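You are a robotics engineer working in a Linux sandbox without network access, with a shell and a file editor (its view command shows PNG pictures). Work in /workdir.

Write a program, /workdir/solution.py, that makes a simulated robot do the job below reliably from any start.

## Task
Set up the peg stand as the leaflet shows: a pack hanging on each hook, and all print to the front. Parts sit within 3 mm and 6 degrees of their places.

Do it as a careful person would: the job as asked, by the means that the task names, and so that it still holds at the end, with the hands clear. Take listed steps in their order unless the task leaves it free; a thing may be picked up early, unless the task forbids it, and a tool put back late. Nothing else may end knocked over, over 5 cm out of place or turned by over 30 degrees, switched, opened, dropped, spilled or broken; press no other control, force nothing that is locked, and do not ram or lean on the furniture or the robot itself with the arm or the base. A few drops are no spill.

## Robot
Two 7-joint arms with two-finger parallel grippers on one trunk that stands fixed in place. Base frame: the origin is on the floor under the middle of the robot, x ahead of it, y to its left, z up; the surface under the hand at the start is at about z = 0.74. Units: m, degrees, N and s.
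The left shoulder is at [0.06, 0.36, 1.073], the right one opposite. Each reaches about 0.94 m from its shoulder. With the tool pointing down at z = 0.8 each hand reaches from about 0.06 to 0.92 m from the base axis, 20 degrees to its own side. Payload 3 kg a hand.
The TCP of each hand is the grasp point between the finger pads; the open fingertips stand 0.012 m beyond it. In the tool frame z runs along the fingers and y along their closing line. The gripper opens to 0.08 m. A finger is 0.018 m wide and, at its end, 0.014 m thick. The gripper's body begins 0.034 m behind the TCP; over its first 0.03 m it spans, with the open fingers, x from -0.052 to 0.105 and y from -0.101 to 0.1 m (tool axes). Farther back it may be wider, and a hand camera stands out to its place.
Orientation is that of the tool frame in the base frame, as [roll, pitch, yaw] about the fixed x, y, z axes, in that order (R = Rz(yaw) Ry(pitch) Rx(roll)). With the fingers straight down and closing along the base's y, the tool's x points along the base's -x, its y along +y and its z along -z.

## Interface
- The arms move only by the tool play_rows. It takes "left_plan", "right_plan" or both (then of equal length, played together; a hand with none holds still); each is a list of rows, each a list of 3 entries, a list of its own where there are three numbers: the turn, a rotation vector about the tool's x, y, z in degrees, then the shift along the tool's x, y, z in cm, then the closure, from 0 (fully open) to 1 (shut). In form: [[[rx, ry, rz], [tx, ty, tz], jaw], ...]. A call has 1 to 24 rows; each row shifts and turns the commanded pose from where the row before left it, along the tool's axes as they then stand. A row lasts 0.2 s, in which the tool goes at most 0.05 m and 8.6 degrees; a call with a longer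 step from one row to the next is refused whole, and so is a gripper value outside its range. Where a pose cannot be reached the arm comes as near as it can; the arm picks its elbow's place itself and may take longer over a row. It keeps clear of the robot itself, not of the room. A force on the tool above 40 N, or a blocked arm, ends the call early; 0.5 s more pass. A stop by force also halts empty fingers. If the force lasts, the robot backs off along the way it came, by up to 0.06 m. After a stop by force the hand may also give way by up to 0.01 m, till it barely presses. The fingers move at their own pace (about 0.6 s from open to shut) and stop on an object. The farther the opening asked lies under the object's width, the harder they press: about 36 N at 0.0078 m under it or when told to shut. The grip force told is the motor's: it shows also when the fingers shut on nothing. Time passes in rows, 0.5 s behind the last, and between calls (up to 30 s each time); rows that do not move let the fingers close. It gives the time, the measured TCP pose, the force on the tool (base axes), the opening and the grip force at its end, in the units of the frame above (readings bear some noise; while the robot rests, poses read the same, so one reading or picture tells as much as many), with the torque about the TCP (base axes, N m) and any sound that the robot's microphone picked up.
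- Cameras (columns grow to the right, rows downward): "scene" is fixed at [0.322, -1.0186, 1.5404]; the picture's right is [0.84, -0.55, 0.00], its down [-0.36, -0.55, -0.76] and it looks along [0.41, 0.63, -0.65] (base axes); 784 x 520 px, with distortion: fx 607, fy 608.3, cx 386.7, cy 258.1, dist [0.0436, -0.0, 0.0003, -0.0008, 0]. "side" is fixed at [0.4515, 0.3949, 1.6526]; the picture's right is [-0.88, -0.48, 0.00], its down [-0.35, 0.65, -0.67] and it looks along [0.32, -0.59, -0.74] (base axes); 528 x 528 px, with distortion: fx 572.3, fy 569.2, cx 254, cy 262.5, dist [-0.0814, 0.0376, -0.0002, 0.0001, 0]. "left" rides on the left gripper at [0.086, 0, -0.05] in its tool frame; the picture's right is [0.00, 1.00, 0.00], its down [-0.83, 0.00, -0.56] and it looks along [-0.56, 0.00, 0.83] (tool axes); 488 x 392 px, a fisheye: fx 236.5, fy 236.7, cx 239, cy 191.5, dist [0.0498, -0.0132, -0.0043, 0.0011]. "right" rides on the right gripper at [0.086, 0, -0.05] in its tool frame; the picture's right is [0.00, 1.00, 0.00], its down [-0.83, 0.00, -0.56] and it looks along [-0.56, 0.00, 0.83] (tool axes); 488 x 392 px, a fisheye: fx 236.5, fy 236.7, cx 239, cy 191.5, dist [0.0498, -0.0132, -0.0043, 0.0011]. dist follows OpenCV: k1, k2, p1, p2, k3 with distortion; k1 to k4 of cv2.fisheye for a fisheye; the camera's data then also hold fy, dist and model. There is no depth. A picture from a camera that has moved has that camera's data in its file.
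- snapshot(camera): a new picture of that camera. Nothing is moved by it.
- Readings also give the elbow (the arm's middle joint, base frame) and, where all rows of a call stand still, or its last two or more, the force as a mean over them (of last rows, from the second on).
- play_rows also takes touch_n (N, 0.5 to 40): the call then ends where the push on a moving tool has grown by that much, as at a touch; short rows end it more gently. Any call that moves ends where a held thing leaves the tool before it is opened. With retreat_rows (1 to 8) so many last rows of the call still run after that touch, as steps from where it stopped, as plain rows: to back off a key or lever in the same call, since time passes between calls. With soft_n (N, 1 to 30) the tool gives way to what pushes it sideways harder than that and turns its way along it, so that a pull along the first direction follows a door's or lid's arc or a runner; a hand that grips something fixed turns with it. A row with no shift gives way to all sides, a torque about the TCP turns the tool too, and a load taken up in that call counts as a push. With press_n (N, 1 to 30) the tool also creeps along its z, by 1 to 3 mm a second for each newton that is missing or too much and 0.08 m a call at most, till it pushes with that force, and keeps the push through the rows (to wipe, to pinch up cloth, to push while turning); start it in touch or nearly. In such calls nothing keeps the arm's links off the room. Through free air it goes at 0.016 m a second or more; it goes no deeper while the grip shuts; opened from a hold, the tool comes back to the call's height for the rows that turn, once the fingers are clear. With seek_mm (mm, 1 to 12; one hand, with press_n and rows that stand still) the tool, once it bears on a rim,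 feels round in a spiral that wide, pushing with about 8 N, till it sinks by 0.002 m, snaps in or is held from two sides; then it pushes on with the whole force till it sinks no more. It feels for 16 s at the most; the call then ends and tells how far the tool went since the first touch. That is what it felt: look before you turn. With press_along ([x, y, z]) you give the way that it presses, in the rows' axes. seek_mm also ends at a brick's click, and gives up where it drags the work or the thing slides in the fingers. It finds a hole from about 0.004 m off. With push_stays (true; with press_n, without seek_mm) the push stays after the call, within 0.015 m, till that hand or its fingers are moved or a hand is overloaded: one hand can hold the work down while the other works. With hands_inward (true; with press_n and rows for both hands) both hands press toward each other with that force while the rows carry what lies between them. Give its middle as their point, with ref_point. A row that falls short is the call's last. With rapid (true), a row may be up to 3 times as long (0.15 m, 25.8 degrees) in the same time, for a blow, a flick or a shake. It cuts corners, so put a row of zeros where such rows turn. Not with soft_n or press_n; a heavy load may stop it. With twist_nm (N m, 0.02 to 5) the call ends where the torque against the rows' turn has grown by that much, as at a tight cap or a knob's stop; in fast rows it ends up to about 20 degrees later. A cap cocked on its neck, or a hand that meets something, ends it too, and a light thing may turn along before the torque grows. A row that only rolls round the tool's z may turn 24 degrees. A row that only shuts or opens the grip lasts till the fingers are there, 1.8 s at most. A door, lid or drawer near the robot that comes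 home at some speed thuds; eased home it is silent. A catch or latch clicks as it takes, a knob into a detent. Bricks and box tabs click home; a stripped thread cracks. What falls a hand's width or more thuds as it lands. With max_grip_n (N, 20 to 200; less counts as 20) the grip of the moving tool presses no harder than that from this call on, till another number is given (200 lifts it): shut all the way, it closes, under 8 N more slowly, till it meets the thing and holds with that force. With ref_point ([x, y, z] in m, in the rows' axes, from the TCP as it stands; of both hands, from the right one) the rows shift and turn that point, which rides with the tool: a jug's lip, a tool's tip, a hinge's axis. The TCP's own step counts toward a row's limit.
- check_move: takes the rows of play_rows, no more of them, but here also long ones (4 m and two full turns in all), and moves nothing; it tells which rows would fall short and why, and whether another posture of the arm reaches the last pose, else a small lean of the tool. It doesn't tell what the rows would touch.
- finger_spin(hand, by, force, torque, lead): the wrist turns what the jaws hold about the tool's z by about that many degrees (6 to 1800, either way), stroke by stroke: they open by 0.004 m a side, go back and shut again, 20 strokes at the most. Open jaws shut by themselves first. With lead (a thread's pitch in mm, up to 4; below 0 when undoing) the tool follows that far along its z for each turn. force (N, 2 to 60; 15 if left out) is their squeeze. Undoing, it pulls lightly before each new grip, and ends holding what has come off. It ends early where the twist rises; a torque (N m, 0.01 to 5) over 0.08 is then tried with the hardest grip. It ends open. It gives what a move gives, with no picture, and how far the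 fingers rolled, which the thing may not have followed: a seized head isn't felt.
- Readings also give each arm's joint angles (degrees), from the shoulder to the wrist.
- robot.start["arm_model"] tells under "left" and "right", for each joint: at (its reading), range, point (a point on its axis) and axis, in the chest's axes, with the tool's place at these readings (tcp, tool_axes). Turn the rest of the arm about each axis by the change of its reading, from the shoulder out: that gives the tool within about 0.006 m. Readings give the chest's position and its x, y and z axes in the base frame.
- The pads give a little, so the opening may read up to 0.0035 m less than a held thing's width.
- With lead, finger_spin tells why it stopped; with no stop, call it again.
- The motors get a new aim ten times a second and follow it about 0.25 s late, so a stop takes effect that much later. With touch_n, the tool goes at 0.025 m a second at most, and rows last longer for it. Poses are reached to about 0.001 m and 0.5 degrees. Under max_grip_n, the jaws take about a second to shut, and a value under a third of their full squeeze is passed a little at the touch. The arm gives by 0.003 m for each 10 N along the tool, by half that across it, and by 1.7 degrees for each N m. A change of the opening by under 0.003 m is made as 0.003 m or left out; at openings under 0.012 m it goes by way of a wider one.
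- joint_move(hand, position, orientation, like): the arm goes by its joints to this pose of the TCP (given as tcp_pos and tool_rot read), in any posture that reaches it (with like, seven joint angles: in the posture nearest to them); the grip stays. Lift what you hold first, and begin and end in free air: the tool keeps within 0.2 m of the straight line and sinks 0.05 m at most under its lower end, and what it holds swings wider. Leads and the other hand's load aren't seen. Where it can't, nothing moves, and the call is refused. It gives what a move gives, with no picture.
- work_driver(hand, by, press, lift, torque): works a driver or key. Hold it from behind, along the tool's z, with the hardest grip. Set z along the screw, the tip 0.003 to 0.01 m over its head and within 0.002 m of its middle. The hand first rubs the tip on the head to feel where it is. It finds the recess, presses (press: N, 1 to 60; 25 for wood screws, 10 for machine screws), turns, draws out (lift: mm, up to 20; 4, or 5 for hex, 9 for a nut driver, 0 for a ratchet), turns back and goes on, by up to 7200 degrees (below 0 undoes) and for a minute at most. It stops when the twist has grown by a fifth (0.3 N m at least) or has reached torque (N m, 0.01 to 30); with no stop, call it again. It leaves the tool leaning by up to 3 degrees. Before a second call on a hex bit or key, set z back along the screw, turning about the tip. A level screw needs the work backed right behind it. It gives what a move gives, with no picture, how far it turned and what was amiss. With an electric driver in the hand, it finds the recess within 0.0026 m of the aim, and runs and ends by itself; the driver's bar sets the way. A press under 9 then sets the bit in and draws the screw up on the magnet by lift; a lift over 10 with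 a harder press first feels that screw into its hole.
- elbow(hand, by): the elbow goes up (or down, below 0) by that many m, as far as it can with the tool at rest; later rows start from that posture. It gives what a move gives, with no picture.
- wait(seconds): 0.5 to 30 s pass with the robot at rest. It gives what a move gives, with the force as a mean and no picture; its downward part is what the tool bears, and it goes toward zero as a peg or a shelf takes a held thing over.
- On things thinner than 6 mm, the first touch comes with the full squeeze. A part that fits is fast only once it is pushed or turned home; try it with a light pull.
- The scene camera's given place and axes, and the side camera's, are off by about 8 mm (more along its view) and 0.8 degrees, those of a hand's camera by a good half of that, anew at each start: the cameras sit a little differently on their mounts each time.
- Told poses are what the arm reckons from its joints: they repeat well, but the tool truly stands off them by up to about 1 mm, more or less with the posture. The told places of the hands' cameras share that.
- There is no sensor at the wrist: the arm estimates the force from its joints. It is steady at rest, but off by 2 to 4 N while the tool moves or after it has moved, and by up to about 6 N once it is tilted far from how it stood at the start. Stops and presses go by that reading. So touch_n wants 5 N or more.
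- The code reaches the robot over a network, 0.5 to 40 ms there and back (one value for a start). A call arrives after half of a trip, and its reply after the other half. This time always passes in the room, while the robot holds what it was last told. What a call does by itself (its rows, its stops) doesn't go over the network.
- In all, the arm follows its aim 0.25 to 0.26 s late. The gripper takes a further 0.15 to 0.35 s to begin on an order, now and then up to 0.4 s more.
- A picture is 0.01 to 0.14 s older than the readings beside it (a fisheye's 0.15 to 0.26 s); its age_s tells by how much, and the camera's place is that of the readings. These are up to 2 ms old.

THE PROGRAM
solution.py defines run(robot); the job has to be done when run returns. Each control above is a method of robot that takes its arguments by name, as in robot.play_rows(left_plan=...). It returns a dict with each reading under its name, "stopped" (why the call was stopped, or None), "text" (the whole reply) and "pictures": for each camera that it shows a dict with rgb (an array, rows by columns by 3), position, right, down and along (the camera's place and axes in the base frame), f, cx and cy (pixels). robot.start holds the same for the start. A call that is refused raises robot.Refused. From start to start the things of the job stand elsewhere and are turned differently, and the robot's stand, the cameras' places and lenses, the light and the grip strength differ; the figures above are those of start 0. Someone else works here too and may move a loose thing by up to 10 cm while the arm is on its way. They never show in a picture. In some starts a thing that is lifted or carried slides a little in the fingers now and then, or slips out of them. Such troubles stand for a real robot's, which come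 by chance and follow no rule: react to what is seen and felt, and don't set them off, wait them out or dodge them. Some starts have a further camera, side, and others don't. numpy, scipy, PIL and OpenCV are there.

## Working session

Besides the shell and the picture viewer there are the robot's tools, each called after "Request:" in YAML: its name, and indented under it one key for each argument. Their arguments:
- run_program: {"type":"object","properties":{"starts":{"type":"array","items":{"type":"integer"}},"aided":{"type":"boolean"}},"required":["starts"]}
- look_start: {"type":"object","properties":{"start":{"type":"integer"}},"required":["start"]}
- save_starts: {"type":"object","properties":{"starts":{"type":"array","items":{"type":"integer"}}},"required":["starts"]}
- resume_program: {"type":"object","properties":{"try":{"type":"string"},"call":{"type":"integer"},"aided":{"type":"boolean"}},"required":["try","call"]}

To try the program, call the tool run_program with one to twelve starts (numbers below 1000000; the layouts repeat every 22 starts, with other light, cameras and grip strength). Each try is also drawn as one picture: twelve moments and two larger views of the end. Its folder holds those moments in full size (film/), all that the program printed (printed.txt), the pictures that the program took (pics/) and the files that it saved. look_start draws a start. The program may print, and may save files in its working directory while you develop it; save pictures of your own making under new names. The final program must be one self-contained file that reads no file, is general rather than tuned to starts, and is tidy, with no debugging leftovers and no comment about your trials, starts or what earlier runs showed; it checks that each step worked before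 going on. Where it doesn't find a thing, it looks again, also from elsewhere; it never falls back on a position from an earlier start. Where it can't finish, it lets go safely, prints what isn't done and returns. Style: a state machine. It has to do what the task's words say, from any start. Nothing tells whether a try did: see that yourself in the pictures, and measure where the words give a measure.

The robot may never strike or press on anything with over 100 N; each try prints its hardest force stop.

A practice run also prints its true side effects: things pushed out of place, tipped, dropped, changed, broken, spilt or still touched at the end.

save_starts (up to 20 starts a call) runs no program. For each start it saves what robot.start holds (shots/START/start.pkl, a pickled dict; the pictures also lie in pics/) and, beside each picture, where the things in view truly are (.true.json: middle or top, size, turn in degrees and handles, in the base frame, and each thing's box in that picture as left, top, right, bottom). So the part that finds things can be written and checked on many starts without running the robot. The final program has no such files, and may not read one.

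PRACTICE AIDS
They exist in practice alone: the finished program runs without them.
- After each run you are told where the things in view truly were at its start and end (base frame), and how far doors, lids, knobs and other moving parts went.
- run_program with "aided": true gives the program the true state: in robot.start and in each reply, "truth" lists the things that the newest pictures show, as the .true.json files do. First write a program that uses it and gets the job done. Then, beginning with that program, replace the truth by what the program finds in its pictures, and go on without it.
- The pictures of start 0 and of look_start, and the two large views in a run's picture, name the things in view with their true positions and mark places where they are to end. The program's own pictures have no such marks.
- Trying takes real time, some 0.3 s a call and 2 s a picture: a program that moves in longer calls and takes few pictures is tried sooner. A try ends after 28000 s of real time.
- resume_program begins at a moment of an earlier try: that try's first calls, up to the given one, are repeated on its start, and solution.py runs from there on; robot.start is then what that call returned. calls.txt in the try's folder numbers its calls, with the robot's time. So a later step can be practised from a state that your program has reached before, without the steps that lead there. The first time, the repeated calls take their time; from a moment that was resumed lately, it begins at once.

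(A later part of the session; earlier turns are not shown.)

```bash
cd /workdir && cat src/h_main.py && cat src/x_inject.py
```

```text
# ---------------------------------------------------------------- the state machine

class State(Enum):
    SURVEY = "look over the whole table"
    CHOOSE = "take up the first open task"
    SEARCH = "look for a thing that has gone"
    PLAN = "find the next step towards the thing's place"
    MAKE_ROOM = "turn to a part that keeps the hands from it"
    PICK = "take the thing"
    HAND_OVER = "pass it to the other hand"
    DRAG = "slide it to where it can be taken"
    PUT = "put it in its place, or down for a new grasp"
    LAY_ASIDE = "lay it on the table as it is held"
    CHECK = "see that it stayed where it was put"
    REVIEW = "measure the whole stand"
    RECOVER = "draw back and look again after a trouble"
    GIVE_UP = "lay down what is held"
    FINISH = "report, and take the hands away"
    DONE = "return"


Task = namedtuple("Task", "thing slot")

STATE_FOR_SITE = {"origin": State.PICK, "hand-over": State.HAND_OVER, "drag": State.DRAG}
SURVEY_OFFSETS = np.array([[0, 0, 0], [-0.05, 0.06, 0.02], [0.02, -0.06, 0.03], [-0.09, 0, 0]])
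SEARCH_RADII = (0.09, 0.18)
MOST_TROUBLES = 20
MOST_PLANS = 70


class Job:
    """Runs the skills in the leaflet's order. Each handler returns the next state."""

    def __init__(self, robot):
        self.robot = robot
        self.skills = Skills(robot)
        self.scene, self.planner = self.skills.scene, self.skills.planner
        self.task = self.step = self.putter = None
        self.counts = Counter()

    def run(self, state=State.SURVEY):
        while state is not State.DONE:
            try:
                state = getattr(self, state.name.lower())()
            except Exception as trouble:  # a failed step, a refused call or a fit that broke down
                print(f"{state.name}: {trouble}")
                state = self.after_trouble(state)

    def after_trouble(self, state):
        if state in (State.PICK, State.HAND_OVER, State.DRAG, State.PUT):
            self.planner.shun(self.task.thing, self.step)
        if state is State.FINISH:
            return State.DONE
        if state is State.GIVE_UP:
            return State.FINISH
        return State.RECOVER if self.count("trouble") <= MOST_TROUBLES else State.GIVE_UP

    def count(self, what):
        """How often this has now happened in the present task."""
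        self.counts[what, self.task] += 1
        return self.counts[what, self.task]

    def open_tasks(self):
        """What is not in its place: the hooks from the right, the packs from the left, the header."""
        scene, tasks = self.scene, []
        hung = [is_placed(pack, scene.pack_place(slot)) for slot, pack in enumerate(scene.packs)]
        spare = [hook for hook in scene.hooks if hook not in map(scene.hook_in, range(3))]
        for slot in (2, 1, 0):
            if not scene.hook_in(slot) and all(scene.hanging_slot(pack) != slot for pack in scene.known()):
                spare.sort(key=lambda hook: -1 if hook.carrier else np.inf if hook.pose is None
                           else length(hook.middle - scene.hook_place(slot)[:3, 3]))
                tasks.append(Task(spare.pop(0), slot))
        tasks += [Task(pack, slot) for slot, pack in enumerate(scene.packs) if not hung[slot]]
        if not is_placed(scene.header, scene.header_place()):
            tasks.append(Task(scene.header, None))
        return tasks

    # ---- states

    def survey(self):
        done = self.count("survey") - 1
        if done == len(SURVEY_OFFSETS):
            return State.GIVE_UP
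        self.skills.survey(SURVEY_OFFSETS[done])
        return State.SURVEY if self.scene.frame.pose is None else State.CHOOSE

    def choose(self):
        if self.scene.frame.pose is None:
            return State.SURVEY
        tasks = self.open_tasks()
        if not tasks:
            return State.REVIEW
        self.task = max(tasks, key=lambda task: (bool(task.thing.carrier), self.planner.is_in_tight_spot(task.thing)))
        return State.SEARCH if self.task.thing.pose is None or self.newly_lost() else State.PLAN

    def newly_lost(self):
        return [thing for thing in self.scene.things
                if thing.pose is None and thing.last_pose is not None and self.counts[thing] < len(SEARCH_RADII)]

    def search(self):
        for thing in self.newly_lost():
            self.counts[thing] += 1
            self.skills.search(thing, SEARCH_RADII[self.counts[thing] - 1])
            if thing.pose is not None:
                self.counts[thing] = 0
            return State.CHOOSE
        return State.SURVEY

    def plan(self):
        if self.count("plan") > MOST_PLANS:
            return State.GIVE_UP
        thing = self.task.thing
        if thing.carrier and thing.carrier.grasp.rough:
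            return State.LAY_ASIDE
        last_resort = self.counts["laid aside", self.task] >= 2
        steps = self.planner.route(thing, self.planner.goals(*self.task), last_resort)
        if not steps and thing.carrier:
            return State.LAY_ASIDE
        steps = steps or self.planner.dragging(thing) or self.planner.shifting(thing)
        if not steps:
            return State.MAKE_ROOM
        self.step = steps[0]
        return STATE_FOR_SITE.get(self.step.site.kind, State.PUT)

    def make_room(self):
        clearing = self.planner.clearing(self.task.thing)
        if not clearing:
            if self.count("no way") > 2:
                return State.GIVE_UP
            raise Trouble(f"there is no way to put the {self.task.thing.name} in its place")
        part, self.step = clearing
        self.task = Task(part, None)
        return State.PICK

    def pick(self):
        self.skills.pick(self.task.thing, self.step)
        return State.PLAN

    def hand_over(self):
        self.skills.hand_over(self.task.thing, self.step)
        return State.PLAN

    def drag(self):
        self.skills.drag(self.task.thing, self.step)
        self.task.thing.lose()
        return State.CHOOSE

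    def put(self):
        self.putter = self.skills.put(self.task.thing, self.step.site)
        return State.CHECK

    def lay_aside(self):
        thing = self.task.thing
        self.count("laid aside")
        self.skills.lay_aside(thing.carrier)
        thing.lose()
        return State.CHOOSE

    def check(self):
        thing = self.task.thing
        self.skills.check(thing, self.putter)
        if self.step.grasp is None and thing in [task.thing for task in self.open_tasks()]:
            self.skills.examine([thing], 0.18, 2)
        return State.CHOOSE

    def review(self):
        if not self.skills.examine([part for part in self.scene.parts if part.pose is not None], 0.27, 2):
            raise Trouble("there is no place to look at the stand from")
        return State.CHOOSE if self.open_tasks() else State.FINISH

    def recover(self):
        for arm in self.skills.arms:
            if self.scene.frame.pose is not None:
                self.skills.withdraw(arm)
        thing = self.task and self.task.thing
        if thing and thing.carrier:
            if self.count("trouble in hand") % 3 == 0 or thing.carrier.grasp.rough:
                return State.LAY_ASIDE
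            self.skills.watch(thing.carrier)
            self.skills.inspect(thing.carrier)
        elif thing and thing.pose is not None:
            self.skills.examine([thing], 0.2, 2)
        return State.CHOOSE

    def give_up(self):
        for arm in self.skills.arms:
            if arm.held:
                self.skills.lay_aside(arm)
        return State.FINISH

    def finish(self):
        if self.scene.frame.pose is None:
            print("Not done: the frame was not found.")
        elif self.open_tasks():
            print("Not in place:", ", ".join(task.thing.name for task in self.open_tasks()))
        else:
            print("The stand is set up.")
        for arm in self.skills.arms:
            self.skills.park(arm)
        return State.DONE


def run(robot):
    Job(robot).run()

# ---- practice: let things fall on purpose, to try the recovery
CHANCE = dict(hook=0.0, pack=0.7, header=1.0); STOP_AFTER = None; SEED = 0
_play0 = Arm._play
def _play(arm, rows, **o):
    th = arm.held
    if th is None or arm.other.held: return _play0(arm, rows, **o)
    sc = DEV['job'].scene; rng = DEV.setdefault('rng', np.random.default_rng(int(abs(arm.camera.focal[0]) * 1000) + SEED)); plans = DEV.setdefault('plans', {})
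    kind = th.name.split()[-1]; key = (kind, DEV['job'].task.slot)
    if key not in plans:
        u = rng.random()
        plans[key] = None if rng.random() > CHANCE[kind] else ['way', rng.uniform(0.05, {'header': 1.0}.get(kind, 0.6))] if u < {'hook': .15, 'pack': .4, 'header': .6}[kind] else \
            ['x', rng.uniform(-130, -5 if kind != 'pack' else -70)] if u < .6 or kind != 'hook' else ['z', rng.uniform(25, 46)]
    p = plans[key]
    if p is None: return _play0(arm, rows, **o)
    T = arm.pose
    for k, (r, t, c) in enumerate(rows):
        T = T @ pose(turn(np.array(r) * DEG), np.array(t) / 100); x, y, z = (inverse(sc.frame.pose) @ T @ arm.grip)[:3, 3] * 1e3
        if p[0] == 'way': p[1] -= length(np.array(t)) / 100
        near = DEV.get('staged') == key and abs(y) < 100
        if x < -125 and abs(y) < 100 and z > 30: DEV['staged'] = key
        if p[0] == 'way' and p[1] < 0 or p[0] == 'x' and near and x > p[1] or p[0] == 'z' and near and x > -8 and z - BAR_TOP < p[1]:
            plans[key] = None; log('INJECT', th.name, p[0], np.round([x, y, z]))
            side = arm.side + '_plan'; still = [0, 0, 0]
            arm.robot.play_rows(**{side: rows[:k + 1]}, **o)
            arm.robot.play_rows(**{side: [[still, still, max(0, 1 - (arm.width + 0.012) / 0.08)]] * 5})
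            real = arm.robot.play_rows
            arm.robot.play_rows = lambda **k: (arm.robot.__dict__.pop('play_rows'), dict(real(**k), stopped='left the tool'))[1]
            return _play0(arm, [[still, still, max(0, 1 - (arm.width + 0.012) / 0.08)]])
    return _play0(arm, rows, **o)
Arm._play = _play
def _at_plan(job):
    if STOP_AFTER and STOP_AFTER(job): log('STOPPED FOR PRACTICE'); raise SystemError('stop')
DEV['at_plan'] = _at_plan
```

```bash
cd /workdir && sed -n 1,300p src/f_planner.py
```

```text
# ---------------------------------------------------------------- grasps

class Grasp(namedtuple("Grasp", "pose width opening cost rough", defaults=[False])):
    """The hand in the thing's axes, the thing's width there, and the jaws' opening before and after."""

    @property
    def least_width(self):
        """Jaws that shut further than this have lost the thing."""
        return 0.5 * MM if self.rough else max(0.3 * self.width, self.width - 12 * MM)


def towards_hand(axis, degrees):
    """The direction in which a hand lies that is turned about its closing axis: from above, or else from the front."""
    return turn(axis * degrees * DEG) @ (-X if axis is Z else Z)


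def grasps_of(shape, closing, width, opening, spots, cost=0.0):
    """Grasps that close along an axis, from (TCP in mm, turn of the hand about that axis)."""
    pad = np.array(list(itertools.product(np.linspace(-8, 8, 9), (-1, 1), np.linspace(-9, 11.5, 11))))
    found = []
    for (place, angle), roll in itertools.product(spots, (1, -1)):
        way = -towards_hand(closing, angle)
        hand = pose(np.column_stack([np.cross(roll * closing, way), roll * closing, way]), np.array(place) * MM)
        touching = shape.blocks.contain(transform(hand, pad * [1, width / 2 - 0.3, 1] * MM)).mean()
        if touching > 0.04 and hand_boxes((width + 3) * MM).at(hand).clearance(shape.solid)[0] > 0.3 * MM:
            found.append(Grasp(hand, width * MM, opening * MM, cost + 1.2 * ramp(touching, 0.35, 0.04)))
    return found


def leaning(x, y, z, degrees, back, axis):
    """A spot for grasps_of whose TCP lies so many mm short of the point x, y, z."""
    return np.array([x, y, z]) + back * towards_hand(axis, degrees), degrees


def cornered(height, degrees, axis):
    """A spot for grasps_of that puts the fingers' lowest corner at this height on the z axis."""
    corner = turn(axis * degrees * DEG) @ (FINGERTIP * Z - FINGER_HALF * np.sign(degrees) * np.cross(axis, Z))
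    return height * Z + corner, degrees


def hook_grasps():
    tilts = (0, 10, -10, 20, -20, 30, -30, 40, -40, 50, -50, 60, -60)
    all_round = np.arange(-180, 180, 22.5)
    by_tab = [cornered(7, tilt, X) for tilt in tilts]
    by_half_tab = [(place + np.sign(tilt) * aside * -Y, tilt)
                   for place, tilt in by_tab if abs(tilt) > 25 for aside in (4, 8)]
    off_its_back = [(cornered(height, tilt, Y)[0] - ahead * X, tilt)
                    for height in (4.5, 9.5) for tilt, ahead in ((-60, 3), (-68, 1))]
    return (grasps_of(HOOK, Y, 20, 34, [cornered(8.8, tilt, Y) for tilt in tilts] + off_its_back)
            + grasps_of(HOOK, X, 6.6, 22, by_tab + by_half_tab)
            + grasps_of(HOOK, Y, 20, 32, [leaning(0, 0, z, tilt, back, Y) for z, back in ((-10, 7), (-10, 12), (10, 9))
                                          for tilt in [*all_round, -142, -150] if abs(tilt) > 30], 0.3)
            + grasps_of(HOOK, X, 14.6, 26, [leaning(0, 0, -6, tilt, back, X) for back in (7, 14)
                                            for tilt in all_round if 30 < abs(tilt) < 160], 0.3)
            + grasps_of(HOOK, Z, 49.5, 61, [leaning(-3, 0, -5, side * tilt, back, Z) for back in (7, 11)
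                                            for side in (1, -1) for tilt in (38, 45, 52, 60)], 1.5))


def pack_grasps(shape):
    broad = [leaning(x * np.sign(tilt), 0, z, tilt, 7, Y)
             for tilt in (0, 7, -7, 15, -15, -22, 30, -30, -38, 45, -45, 60, -60, 75, -75)
             for x, z in ((3, 75), (0, 73), (3, 60), (3, 42))]
    broad += [leaning(x * np.sign(tilt), 0, z, tilt, 7, Y) for tilt in (90, -90, 112, -112, 135, -135, 155, -155)
              for x, z in ((3, 65), (3, 42), (8, 42), (3, 16))]
    narrow = [leaning(0, -y * np.sign(tilt), z, tilt, 7, X)
              for tilt in (0, 22, -22, 45, -45, 65, -65, 90, -90, 115, -115, 140, -140)
              for y, z in ((0, 70), (10, 62), (10, 42), (10, 18)) if z > 20 or abs(tilt) > 80]
    off_the_bar = [leaning(x, 0, 75, -22, 7, Y) for x in (-8, -11.5)]
    return (grasps_of(shape, Y, 45.2, 61, broad) + grasps_of(shape, X, 19.4, 36, narrow, 0.1)
            + grasps_of(shape, Y, 45.2, 61, off_the_bar, 2))


def header_grasps():
    top = [((0, y, HEADER_HEIGHT - 6 + max(abs(tilt) - 22, 0) / 5), tilt)
           for y in (0, 25, -25, 50, -50, -70, 126, -126) for tilt in (0, 12, -12, 22, -22, 32, -32, 42, -42, 50)]
    ends = [((0, side * 130, 35), -side * tilt) for side in (1, -1) for tilt in (60, 90, 120)]
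    bottom = [((0, y, 6), 180 + tilt) for y in (100, -100) for tilt in (0, 30, -30)]
    flat, shallow = ([((side * height, y, 35), 90 + 90 * side) for side in (1, -1) for y in (75, -75, 105, -105)]
                     for height in (10.6, 11.5))
    pinches = grasps_of(HEADER, X, 4, 30, top) + grasps_of(HEADER, X, 4, 30, ends + bottom, 0.5)
    faces_middle = [grasp.pose[1, 0] * grasp.pose[1, 3] > -0.05 for grasp in pinches]
    return ([grasp._replace(cost=grasp.cost + 8 * abs(grasp.pose[1, 3]) + (not seen))
             for grasp, seen in zip(pinches, faces_middle)]
            + grasps_of(HEADER, Z, HEADER_HEIGHT, 80, flat) + grasps_of(HEADER, Z, HEADER_HEIGHT, 80, shallow, 1))


def rough_grasps(thing):
    """Pinches of whatever part is in reach. They fix nothing of the thing's pose, and only serve to shift it."""
    points = transform(thing.pose, np.concatenate([thing.shape.points[::3], thing.shape.edge_points[::3]]))
    spots = [points[0]]
    for _ in range(24):
        spots.append(points[length(points[:, None] - spots).min(1).argmax()])
    turns = np.array([tool((0, 0, 0), yaw, tilt) for yaw in range(0, 360, 15)
                      for tilt in (-65, -55, -45, -30, -15, 0, 15, 26, 34, 44, 55, 65, 74)])
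    hands = np.concatenate([moved(turns, spot - 4 * MM * turns[:, :3, 2]) for spot in spots])
    tips = hands[:, 2, 3] + (FINGERTIP * hands[:, 2, 2] - FINGER_HALF * abs(hands[:, 2, 0])) * MM
    hands[:, 2, 3] += np.maximum(max(thing.solid.lowest(), TABLE_Z) + 2 * MM - tips, 0)
    found = []
    for hand in hands:
        x, y, z = transform(inverse(hand), points).T / MM
        pinched = (abs(x) < FINGER_HALF) & (abs(z - 1) < FINGERTIP - 1)
        if pinched.any():
            low, high = y[pinched].min(), y[pinched].max()
            margin = np.minimum(FINGER_HALF - abs(x), FINGERTIP - z)
            hold = min(margin[pinched & (y < low + 1.5)].max(), margin[pinched & (y > high - 1.5)].max())
            hand = hand @ shift(0, (low + high) / 2, 0)
            opening = min(15 * math.ceil((high - low + 16) / 15), 80)
            cost = 3 * ramp(hold, 7, 2) + 20 * length(hand[:3, 3] - thing.middle)
            if hold > 2 and high - low < 72:
                found.append(Grasp(inverse(thing.pose) @ hand, (high - low) * MM, opening * MM, cost, rough=True))
    return found


def presses(header):
    """Shut hands that have their lowest fingertip corner on the face of the lying header."""
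    turns = np.array([tool((0, 0, 0), yaw, tilt) for yaw in range(0, 360, 30) for tilt in (-45, -30, -15, 0, 15)])
    corners = (FINGERTIP * turns[:, :3, 2] - FINGER_HALF * np.sign(turns[:, 2, :1].round(3)) * turns[:, :3, 0]) * MM
    face = 2 * np.sign(header.pose[2, 0])
    return [Grasp(inverse(header.pose) @ hand, 0, 0, abs(y) / 50 + abs(z - 35) / 30)
            for y in (0, 45, -45, 90, -90) for z in (35, 15, 55)
            for hand in moved(turns, (header.pose @ shift(face, y, z))[:3, 3] - corners)]


def leant(hands, lean):
    """Hand poses turned about their own TCP."""
    return pose(lean @ hands[..., :3, :3], hands[..., :3, 3])


# ---------------------------------------------------------------- planning

# way: the thing's poses from where it rests to where it is free; lean: how far the hand is askew to it
Site = namedtuple("Site", "kind way cost lean", defaults=[np.eye(3)])
Step = namedtuple("Step", "site arm grasp")

STAND_OFF = 0.06
LIFT = 42
SAFE_HEIGHT = TABLE_Z + 0.14
REGRASP_COST = 3.0
HOPELESS = 10
STEEPEST = 77


def crowding(gap, wanted, least):
    return np.where(gap > least, ramp(gap, wanted, 0) ** 2 + 5 * ramp(gap, least + 4 * MM, least) ** 2, np.inf)


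def lifted(frame, *heights):
    return [frame] + [moved(frame, Z * height * MM) for height in heights]


def threading(hanging, depth=PACK_AHEAD):
    """A pack's poses from hanging that far in front of the bar, along the prong and over its tip."""
    rise = HANG_HEIGHT - HOLE_MIDDLE
    return [hanging] + [hanging @ shift(depth - ahead, 0, rise + up)
                        for ahead, up in ((depth, 0), (max(depth, 54), 0), (PRONG_REACH, 2.9), (PRONG_REACH + 14, 2.9))]


def stations(way, count):
    """So many poses at even distances along a way."""
    places = np.array(way)[:, :3, 3]
    gone = np.r_[0, np.cumsum(length(np.diff(places, axis=0)))]
    even = np.column_stack([np.interp(np.linspace(0, gone[-1], count), gone, column) for column in places.T])
    return moved(way[0], even - places[0])


class Planner:
    """Chooses grasps, places to change them, paths and places to look from."""

    def __init__(self, scene, arms):
        self.scene, self.arms = scene, arms
        self.grasps = {HOOK: hook_grasps(), HEADER: header_grasps()}
        self.grasps.update(dict.fromkeys(PACKS.values(), pack_grasps(PACKS["red"])))
        self.shunned, self.tight_spots = [], []
        self.random = np.random.default_rng(0)

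    # ---- sites

    def way_out(self, thing):
        """The thing's poses till it is free: off its prong, out from under the bar, or just up."""
        frame, slot = self.scene.frame.pose, self.scene.hanging_slot(thing)
        if slot is not None:
            hole = shift(0, 0, HOLE_MIDDLE)
            depth = -(inverse(frame) @ thing.pose @ hole)[0, 3] / MM
            holes = np.array(threading(self.scene.pack_place(slot) @ shift(PACK_AHEAD - depth, 0, 0), depth)) @ hole
            return [thing.pose] + list(moved(thing.pose, (holes[1:] - thing.pose @ hole)[:, :3, 3]))
        corners = transform(inverse(frame) @ thing.pose, thing.shape.corners)
        if not UNDER_BAR.contain(corners).any():
            return lifted(thing.pose, LIFT)
        ahead = corners[:, 0].max() + (PRONG_REACH + 15) * MM
        way = lifted(thing.pose, 5)
        return way + lifted(moved(way[1], -ahead * frame[:3, 0]), LIFT / 2)

    def goals(self, thing, slot):
        scene = self.scene
        if thing in scene.hooks:
            return [Site("bar", lifted(scene.hook_place(slot), LIFT + 6), 0.0)]
        if thing in scene.packs and not scene.hook_in(slot):
            return self.set_downs(thing, thing.shape.rests[:1])
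        if thing in scene.packs:
            return [Site("prong", threading(scene.pack_place(slot)), 0.0)]
        return [Site("posts", lifted(scene.header_place() @ about(Y, -pitch), 22, 38), 0.4 * pitch)
                for pitch in (0, 1, 2)]

    def origins(self, thing):
        """Where the thing is now. A hand that is short of reach or room may take it a little askew."""
        way = self.way_out(thing)
        if thing is self.scene.header:
            leans = [(thing.pose[:3, 1], angle) for angle in (3, 6, 9, 11, 13, 15) if thing.pose[2, 2] > 0.9]
        else:
            leans = [(axis, 9) for axis in (X, Y) if thing.middle[2] < TABLE_Z + 0.06 and thing in self.scene.packs]
        return [Site("origin", way, 0.0)] + [Site("origin", way, 0.25 * angle, turn(side * axis * angle * DEG))
                                             for axis, angle in leans for side in (1, -1)]

    def free_spots(self, thing, count):
        """Roomy spots on the table, near the thing and the robot, and not near each other."""
        spots = self.scene.table.layers(np.zeros(1))[0, ::5, ::5].reshape(-1, 3)
        spots = spots[self.scene.table.margin(spots) > 0.085]
        solids = Boxes.join(other.solid for other in self.scene.known(thing))
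        room = length(np.maximum(abs(solids.local(spots + 0.04 * Z)) - solids.halves[:, None], 0)).min(0)
        stretch = np.min([length(spots - arm.kinematics.shoulder) for arm in self.arms], axis=0)
        cost = (3 * ramp(room, 0.13, 0.03) + 2 * ramp(stretch, 0.66, 0.85) + 1.5 * length(spots - thing.middle)
                + ramp(self.scene.table.margin(spots), 0.14, 0.085) / 2
                + sum(4 * ramp(length(spots - spot), 0.32, 0.15) for spot in self.tight_spots))
        chosen = []
        for k in np.argsort(cost):
            if len(chosen) < count and all(length(spots[k] - spot) > 0.1 for spot, _ in chosen):
                chosen.append((spots[k], cost[k]))
        return chosen

    def set_downs(self, thing, rests, count=3):
        scene, sites = self.scene, []
        for spot, cost in self.free_spots(thing, count):
            sites += [Site("table", lifted(place, LIFT), cost / 2)
                      for place in resting_poses(thing.shape, [spot], rests=rests, step=30)]
        if thing in scene.hooks and scene.rack.pose is not None:
            sites += [Site("rack", lifted(place, LIFT), 0.5) for place in scene.rack_places((-1, 0, 1))]
        solids = Boxes.join(other.solid for other in scene.known(thing) if other is not scene.rack)
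        return [site for site in sites if thing.shape.solid.at(site.way[0]).clearance(solids)[0] > 0.015]

    def lay_downs(self, arm):
        """Free places on the table for the held thing, tilted as it is now, where it can well be taken again."""
        thing = arm.held
        height = thing.middle[2] - self.moving_parts(arm).at(arm.pose).lowest() + 2 * MM
        turns = about(Z, np.arange(0, 360, 45)) @ moved(thing.pose, -thing.middle)
        sites = [Site("table", lifted(place, LIFT), cost) for spot, cost in self.free_spots(thing, 5)
                 for place in moved(turns, spot + height * Z)]
        costs = self.costs_as_held(arm, sites) + self.retaking(thing, sites) + self.random.random(len(sites))
        costs += [2 * (angle_between(site.way[0], thing.pose) < 30) for site in sites]
        return [sites[k] for k in np.argsort(costs)[:5] if np.isfinite(costs[k])]

    def hand_overs(self, thing, upright):
        """Poses in the air over the table's near edge, between the arms."""
        near = self.scene.table.layers(np.zeros(1))[0, 0, 0, 0]
        tilts = np.concatenate([about(Y, np.arange(0, 360, 45)), about(X, [45, 90, -45, -90])])
        turns = about(Z, [0]) if upright else np.concatenate([about(Z, yaw) @ tilts for yaw in (0, 90, 180, 270)])
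        places = [(near + x, y, TABLE_Z + z) for x, y, z in ((0.12, 0.03, 0.12), (0.12, 0.1, 0.2), (0.1, 0.0, 0.3))]
        poses = centred(thing.shape, turns, places)
        roomy = thing.shape.solid.at(poses).clearance(self.scene.obstacles(thing)) > 0.025
        return [Site("hand-over", [frame], 3 * (frame[2, 3] - TABLE_Z) + 0.5 * (1 - frame[2, 2]))
                for frame in poses[roomy]]

    # ---- costs

    def costs(self, arm, sites, grasps, obstacles):
        """For each site and grasp what speaks against it; infinite where it can't be done."""
        grips = np.array([grasp.pose for grasp in grasps])
        count = 9 if len(sites[0].way) > 3 else 3
        ways = np.array([stations(site.way, count) for site in sites])
        leans = np.array([site.lean for site in sites])
        hands = leant(ways[:, None] @ grips[None, :, None], leans[:, None, None]).reshape(-1, count, 4, 4)
        hands = np.concatenate([hands, backed(hands[:, :1], STAND_OFF / 2), backed(hands[:, :1], STAND_OFF)], 1)
        openings = np.tile([grasp.opening for grasp in grasps], len(sites))
        tilt = np.arccos(np.clip(-hands[:, 0, 2, 2], -1, 1)) / DEG
        sight = unit(-np.array([0.086, 0, -0.05])) @ hands[:, 0, 2, :3].T
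        cost = np.where(arm.kinematics.may_reach(hands).all(1) & (tilt < STEEPEST),
                        0.3 * (tilt / 45) ** 2 + ramp(tilt, 60, STEEPEST) + 0.6 * (1 + sight), np.inf)
        for opening in set(openings):
            for part, wanted, least, weight in ((finger_boxes(opening), 0.006, 0.5 * MM, 0.4),
                                                (HAND_BODY, 0.02, -2 * MM, 1.2)):
                live = np.nonzero(np.isfinite(cost) & (openings == opening))[0]
                gap = part.at(hands[live].reshape(-1, 4, 4)).clearance(obstacles, wanted)
                cost[live] += weight * crowding(gap.reshape(-1, count + 2).min(1), wanted, least)
        for k in (0, count - 1, -1):
            live = np.nonzero(np.isfinite(cost))[0]
            if len(live):
                joints, strain = arm.kinematics.solve(hands[live, k])
                gap = arm.kinematics.limbs(joints).clearance(obstacles)
                cost[live] += (strain + crowding(gap, 0.015, -4 * MM)) * (1 if k == 0 else 0.25)
        for shy_arm, hand in self.shunned:
            if shy_arm is arm:
                cost += 2 * (length(hands[:, 0, :3, 3] - hand[:3, 3]) < 0.02) * (angle_between(hands[:, 0], hand) < 18)
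        return cost.reshape(len(sites), -1) + np.array([site.cost for site in sites])[:, None]

    def costs_as_held(self, arm, sites):
        """What speaks against putting the held thing at each site, as it now sits in the hand."""
        grasp = arm.grasp._replace(pose=inverse(arm.grip))
        return self.costs(arm, sites, [grasp], self.scene.obstacles(arm.held))[:, 0]
```

```bash
cd /workdir && sed -n 300,565p src/f_planner.py
```

```text
    def retaking(self, thing, sites):
        """For each site how hard it would be to take the thing from there."""
        obstacles = self.scene.obstacles(thing)
        costs = np.hstack([self.costs(arm, sites, self.grasps[thing.shape], obstacles) for arm in self.arms])
        return np.minimum(np.sort(costs)[:, :3], HOPELESS).mean(1)

    def shun(self, thing, step):
        """Make the hand poses of a failed step dearer, so that another way is tried."""
        if step.site.kind in ("origin", "hand-over", "drag"):
            self.shunned.append((step.arm, leant(step.site.way[0] @ step.grasp.pose, step.site.lean)))
        if step.site.kind != "origin" and thing.carrier:
            self.shunned.append((thing.carrier, thing.carrier.carrying(step.site.way[0])))

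    @staticmethod
    def hands_clash(grasp, grasps):
        """Which grasps of the second hand would come too near a first hand with this grasp."""
        first = Boxes.join(hand_boxes(grasp.opening).at(backed(grasp.pose, back)) for back in (0, 0.03))
        poses = np.array([hand_boxes(other.opening).at(backed(other.pose, back)).poses
                          for other in grasps for back in (0, 0.03)])
        gap = Boxes(poses, hand_boxes(0).halves).clearance(first).reshape(-1, 2).min(1)
        return np.where(gap > 0.005, ramp(gap, 0.03, 0), np.inf)

    @staticmethod
    def arms_clash(giver, hand, hands):
        """What it costs that the forearms come near each other, for each of these poses of the second hand."""
        forearms = []
        for arm, poses in ((giver, hand[None]), (giver.other, hands)):
            wrists = backed(poses, WRIST_TO_TCP)[:, :3, 3]
            to_elbow = unit(arm.kinematics.shoulder + 0.15 * Z - wrists)
            forearms.append(wrists + np.multiply.outer([0, 0.1, 0.2, 0.3], to_elbow))
        return 8 * ramp(length(forearms[0][:, None] - forearms[1]).min((0, 1)), 0.21, 0.14)

    # ---- the order of grasps

    def route(self, thing, goals, last_resort=False):
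        """The cheapest steps that bring a thing to one of the goals; each names the grasp taken there."""
        carrier = thing.carrier
        grasps = list(self.grasps[thing.shape])
        obstacles = self.scene.obstacles(thing)
        if carrier:
            grasps.append(carrier.grasp._replace(pose=inverse(carrier.grip)))
        own = np.array([grasp.cost for grasp in grasps])
        fit = np.array([0.0 if self.suits_goal(thing, grasp) else np.inf for grasp in grasps])
        finish = {arm: self.costs(arm, goals, grasps, obstacles) + fit for arm in self.arms}
        if carrier:
            own[-1] = np.inf
            reached = {(carrier, len(grasps) - 1): (0.0, [])}
        else:
            origins = self.origins(thing)
            reached = {(arm, g): (costs.min() + own[g], [Step(origins[costs.argmin()], arm, grasps[g])])
                       for arm in self.arms for g, costs in enumerate(self.costs(arm, origins, grasps, obstacles).T)
                       if np.isfinite(costs.min())}
        stops, best, fresh = [], (np.inf, None), reached
        for depth in range(5):
            for (arm, g), (cost, steps) in fresh.items():
                goal = finish[arm][:, g].argmin()
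                if cost + finish[arm][goal, g] < best[0]:
                    best = cost + finish[arm][goal, g], steps + [Step(goals[goal], arm, None)]
            least = min((cost for cost, _ in (reached if depth < 2 else fresh).values()), default=np.inf)
            if best[0] <= least + (1 + (depth == 1)) * REGRASP_COST + 2:
                break
            if depth < 2:
                sites = self.stops(thing, depth == 0, last_resort)
                if sites:
                    costs = {arm: self.costs(arm, sites, grasps, obstacles) for arm in self.arms}
                    stops += [(site, {arm: costs[arm][s] for arm in self.arms}) for s, site in enumerate(sites)]
            fresh = {state: way for state, way in self.extend(reached, stops, grasps, own).items()
                     if way[0] < reached.get(state, (np.inf,))[0]}
            reached = reached | fresh
        return best[1]

    def takings(self, sites, grasps, obstacles):
        """All steps that can be made of these sites and grasps, the cheapest first."""
        options = [(cost + grasp.cost, Step(site, arm, grasp)) for arm in (self.arms if sites and grasps else ())
                   for site, costs in zip(sites, self.costs(arm, sites, grasps, obstacles))
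                   for cost, grasp in zip(costs, grasps) if np.isfinite(cost)]
        return [step for _, step in sorted(options, key=lambda option: option[0])]

    def shifting(self, thing, *without):
        """The step, as a route, that takes a thing which no planned grasp suits, to lay it down in the open."""
        for step in self.takings(self.origins(thing)[:1], rough_grasps(thing), self.scene.obstacles(thing, *without)):
            hands = np.array([backed(step.grasp.pose, back) for back in (0, 0.01, 0.025)])
            if hand_boxes(step.grasp.opening).at(hands).clearance(thing.shape.solid).min() > 2.5 * MM:
                return [step]
        return None

    def clearing(self, thing):
        """A part that keeps the hands from a thing, and the step that takes it away; None if there is none."""
        scene = self.scene
        laden = [scene.hook_in(slot) for slot in map(scene.hanging_slot, scene.known()) if slot is not None]
        near = [part for part in scene.known(thing, *laden)
                if part in scene.parts and length(part.middle - thing.middle) < 0.2 + part.shape.radius]
        if not self.shifting(thing, *near):
            return None
        self.tight_spots.append(thing.middle)
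        for part in sorted(near, key=lambda part: (not scene.is_over_frame(part), part is not scene.header)):
            if self.shifting(thing, *(other for other in near if other is not part)):
                near.remove(part)
        for part in near:
            grasps = [grasp._replace(rough=True) for grasp in self.grasps[part.shape]]
            steps = self.takings(self.origins(part), grasps, scene.obstacles(part)) or self.shifting(part)
            if steps:
                return part, steps[0]
        return None

    def is_in_tight_spot(self, thing):
        return thing.pose is not None and any(length(thing.middle - spot) < 0.03 for spot in self.tight_spots)

    def dragging(self, thing):
        """The step, as a route, that slides the lying header under a fingertip to where it can be taken."""
        scene, upper_face = self.scene, thing.pose[:3, 0] * np.sign(thing.pose[2, 0])
        if thing is not scene.header or upper_face[2] < 0.8 or thing.middle[2] > TABLE_Z + 0.04:
            return None
        flat = nudged(thing.pose, np.r_[0, 0, TABLE_Z + 2 * MM - thing.middle[2], swing(upper_face, Z)], thing.middle)
        solids, solid = Boxes.join(other.solid for other in scene.known(thing)), thing.shape.solid
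        ways, ends = [], []
        for yaw, distance in itertools.product(range(0, 360, 30), (0.04, 0.06, 0.08, 0.1, 0.13)):
            offset = turn(Z * yaw * DEG) @ X * distance
            way = moved(thing.pose, np.linspace(0, 1, 7)[:, None] * offset)
            gaps = solid.at(way).clearance(solids)
            if (gaps.min() > min(gaps[0], 0) - 1.5 * MM and solid.at(moved(flat, offset)).clearance(solids)[0] > 0.012
                    and scene.table.margin(thing.middle + offset) > 0.065):
                ways.append(list(way))
                ends.append(Site("table", lifted(moved(flat, offset), LIFT), 12 * distance))
        if not ends:
            return None
        ease = self.retaking(thing, ends)
        sites = [Site("drag", ways[k], ease[k]) for k in np.argsort(ease)[:6] if ease[k] < HOPELESS]
        return self.takings(sites, presses(thing), scene.obstacles(thing))[:1]

    def suits_goal(self, thing, grasp):
        """A grip at its middle keeps the header level; a pack's grip has to keep the hand's back off the hook's tab."""
        if thing is self.scene.header:
            return abs(grasp.pose[1, 3]) < 0.08 and abs(grasp.pose[0, 1]) > 0.99
        return thing in self.scene.hooks or grasp.pose[0, 0] > -math.cos(11 * DEG)

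    def stops(self, thing, plain, last_resort):
        """Where the grasp can be changed: the plain ways, or the further ones.

        A hook is handed over only as a last resort, since from that height it may bounce off the table.
        """
        rests = thing.shape.rests
        if thing in self.scene.packs:
            return self.set_downs(thing, rests[:1]) if plain else self.set_downs(thing, rests[1:], 1)
        if thing is self.scene.header:
            upright = thing.pose[2, 2] > 0.9
            return self.hand_overs(thing, upright and plain) if plain or upright else []
        if last_resort and not plain:
            return self.hand_overs(thing, False)
        return self.set_downs(thing, rests[2:], 1 if plain else 4)

    def extend(self, reached, stops, grasps, own):
        """All grasps that can be had by one more change, each with its cheapest steps."""
        further, clashes, grips = {}, {}, np.array([grasp.pose for grasp in grasps])
        for site, costs in stops:
            arrivals = sorted(((cost + costs[arm][g], arm.side, g, arm, steps)
                               for (arm, g), (cost, steps) in reached.items() if np.isfinite(costs[arm][g])),
                              key=lambda arrival: arrival[:3])
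            for cost, _, g, arm, steps in arrivals[:12 if site.kind == "hand-over" else 1]:
                options = {taker: costs[taker] + own + cost + REGRASP_COST for taker in self.arms}
                if site.kind == "hand-over":
                    if g not in clashes:
                        clashes[g] = self.hands_clash(grasps[g], grasps)
                    hands = site.way[0] @ grips
                    options = {arm.other: options[arm.other] + clashes[g] + self.arms_clash(arm, hands[g], hands)}
                for taker, totals in options.items():
                    for h in np.nonzero(np.isfinite(totals))[0]:
                        if totals[h] < further.get((taker, h), (np.inf,))[0]:
                            further[taker, h] = totals[h], steps + [Step(site, taker, grasps[h])]
        return further

    # ---- paths

    def moving_parts(self, arm):
        parts = [hand_boxes(arm.width)]
        return Boxes.join(parts + ([arm.held.shape.solid.at(arm.grip)] if arm.held else []))

    def surroundings(self, arm):
        return Boxes.join([self.scene.obstacles(arm.held), arm.other.solid])

    @staticmethod
    def corner_sets(start, goal, shoulder, laden):
        """Lists of corners between two places, short ones first. A load stays low, so that it can't fall far."""
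        lowest, highest = sorted((start[2], goal[2]))
        levels = [highest + rise for rise in (0, 0.03, 0.07, 0.12, 0.18, 0.25)]
        if laden:
            levels += list(np.arange(lowest, highest - 0.015, 0.025))
        sets = [[]]
        for level, style in itertools.product(levels, range(5)):
            a, b = (np.r_[end[:2], level] for end in (start, goal))
            inward = [end + unit((shoulder - end) * [1, 1, 0]) * 0.06 * (style - 2) for end in (a, b)]
            sets.append([[a, b], [a, np.r_[a[0], b[1:]], b], [a, np.r_[b[0], a[1:]], b], inward, inward][style])

        def effort(corners):
            places = np.array([start] + corners + [goal])
            heights = (places[1:, 2] + places[:-1, 2]) / 2 - lowest
            return length(np.diff(places, axis=0)) @ (1 + laden * heights / 0.02)

        random = np.random.default_rng(0)
        return sorted(sets, key=effort) + [[end + random.normal(size=3) * [0.07, 0.1, 0.07] + [-0.05, 0, 0.1]
                                            for end in (start, goal)] for _ in range(120)]

    def path(self, arm, goal):
        """Hand poses, close together, that lead to the goal clear of everything; None if there are none."""
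        kinematics, start = arm.kinematics, arm.pose
        (end_joints,), _ = kinematics.solve(goal[None])
        parts, obstacles = self.moving_parts(arm), self.surroundings(arm)
        reckoned = kinematics.forward(np.array([arm.joints, end_joints]))[0]
        ends_turn = turn_vector(np.array([start, goal]) @ inverse(reckoned))
        turning = max(angle_between(start, goal) * DEG, abs(end_joints - arm.joints)[6]) * 0.12
        for corners in self.corner_sets(start[:3, 3], goal[:3, 3], kinematics.shoulder, bool(arm.held)):
            places = np.array([start[:3, 3]] + corners + [goal[:3, 3]])
            legs = length(np.diff(places, axis=0)) + 1e-6
            shares = legs * ([0] + [1] * (len(legs) - 2) + [0] if corners else [1])
            shares /= shares.sum()
            counts = np.ceil(np.maximum(legs, shares * turning) / 0.015).astype(int) * ((legs > MM) | (shares > 0))
            along = np.concatenate([[0]] + [k + np.arange(1, n + 1) / n for k, n in enumerate(counts) if n])
            points = np.column_stack([np.interp(along, range(len(places)), column) for column in places.T])
            share = np.interp(along, range(len(places)), np.r_[0, np.cumsum(shares)])[:, None]
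            seeds = arm.joints + share * (end_joints - arm.joints)
            hands = pose(turn(ends_turn[0] + share * (ends_turn[1] - ends_turn[0]))
                         @ kinematics.forward(seeds)[0][:, :3, :3], points)
            gone = np.interp(along, range(len(places)), np.r_[0, np.cumsum(np.maximum(legs, shares * turning))])
            from_ends = np.array([gone, gone[-1] - gone])
            hand_gaps = parts.at(hands).clearance(obstacles)
            if self.keeps_gap(hand_gaps, 0.018, from_ends) and self.stays_over_table(arm, hands):
                joints, strain = kinematics.solve(hands, seeds)
                arm_gaps = kinematics.limbs(joints).clearance(self.scene.obstacles(arm.held))
                if (np.isfinite(strain) | (from_ends.min(0) < 0.03)).all() and self.keeps_gap(arm_gaps, 0, from_ends):
                    stops = (along % 1 == 0) | (np.arange(len(along)) % 2 == 0)
                    return list(hands[stops][1:])
        return None

    @staticmethod
    def keeps_gap(gaps, wanted, from_ends):
        """Whether the gaps along a path are as wanted; near an end, the gap that it has there will do."""
        at_ends = gaps[[0, -1], None] - 2 * MM + 0.18 * np.maximum(from_ends - 0.02, 0)
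        return (gaps >= np.minimum(wanted, at_ends.min(0))).all()

    def stays_over_table(self, arm, hands):
        if not arm.held:
            return True
        margins = self.scene.table.margin(transform(hands @ arm.grip, arm.held.shape.middle[None])[:, 0])
        return margins.min() >= min(0.08, margins[0] - 0.01, margins[-1] - 0.01)

    # ---- places to look from

    def viewpoints(self, arm, points, distance, preference):
        """Hand poses that see these points, best first; preference costs the directions towards the camera."""
        middle, camera = points.mean(0), arm.camera
        turns = np.array([tool((0, 0, 0), yaw, tilt) for yaw in range(0, 360, 20) for tilt in (-30, -10, 10, 28)])
        cameras = [turns @ camera.mount @ about(X, -down) for down in (0, 14)]
        hands = np.concatenate([moved(turns, middle - aimed[:, :3, 2] * distance * scale - aimed[:, :3, 3])
                                for aimed in cameras for scale in (1, 1.35, 1.8)])
        eyes = (hands @ camera.mount)[:, :3, 3]
        obstacles = self.surroundings(arm)
        joints, cost = arm.kinematics.solve(hands)
        cost += preference(unit(eyes - middle)) + length(eyes - middle) / distance
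        cost += 2 * ramp(arm.kinematics.limbs(joints).clearance(arm.other.solid), 0.03, -0.01)
        cost += 0.8 * length(hands[:, :3, 3] - arm.pose[:3, 3]) + angle_between(hands, arm.pose) / 400
        cost += 3 * (1 - camera.shows(transform(inverse(hands), points), arm.width).mean(1))
        cost[(self.moving_parts(arm).at(hands).clearance(obstacles) < 0.035) | (hands[:, 2, 3] < SAFE_HEIGHT)] = np.inf
        for k in np.nonzero(np.isfinite(cost))[0]:
            cost[k] += 3 * (obstacles.entry(eyes[k], points - eyes[k]) < 0.85).mean()
        return [hands[k] for k in np.argsort(cost)[:6] if np.isfinite(cost[k])]
```

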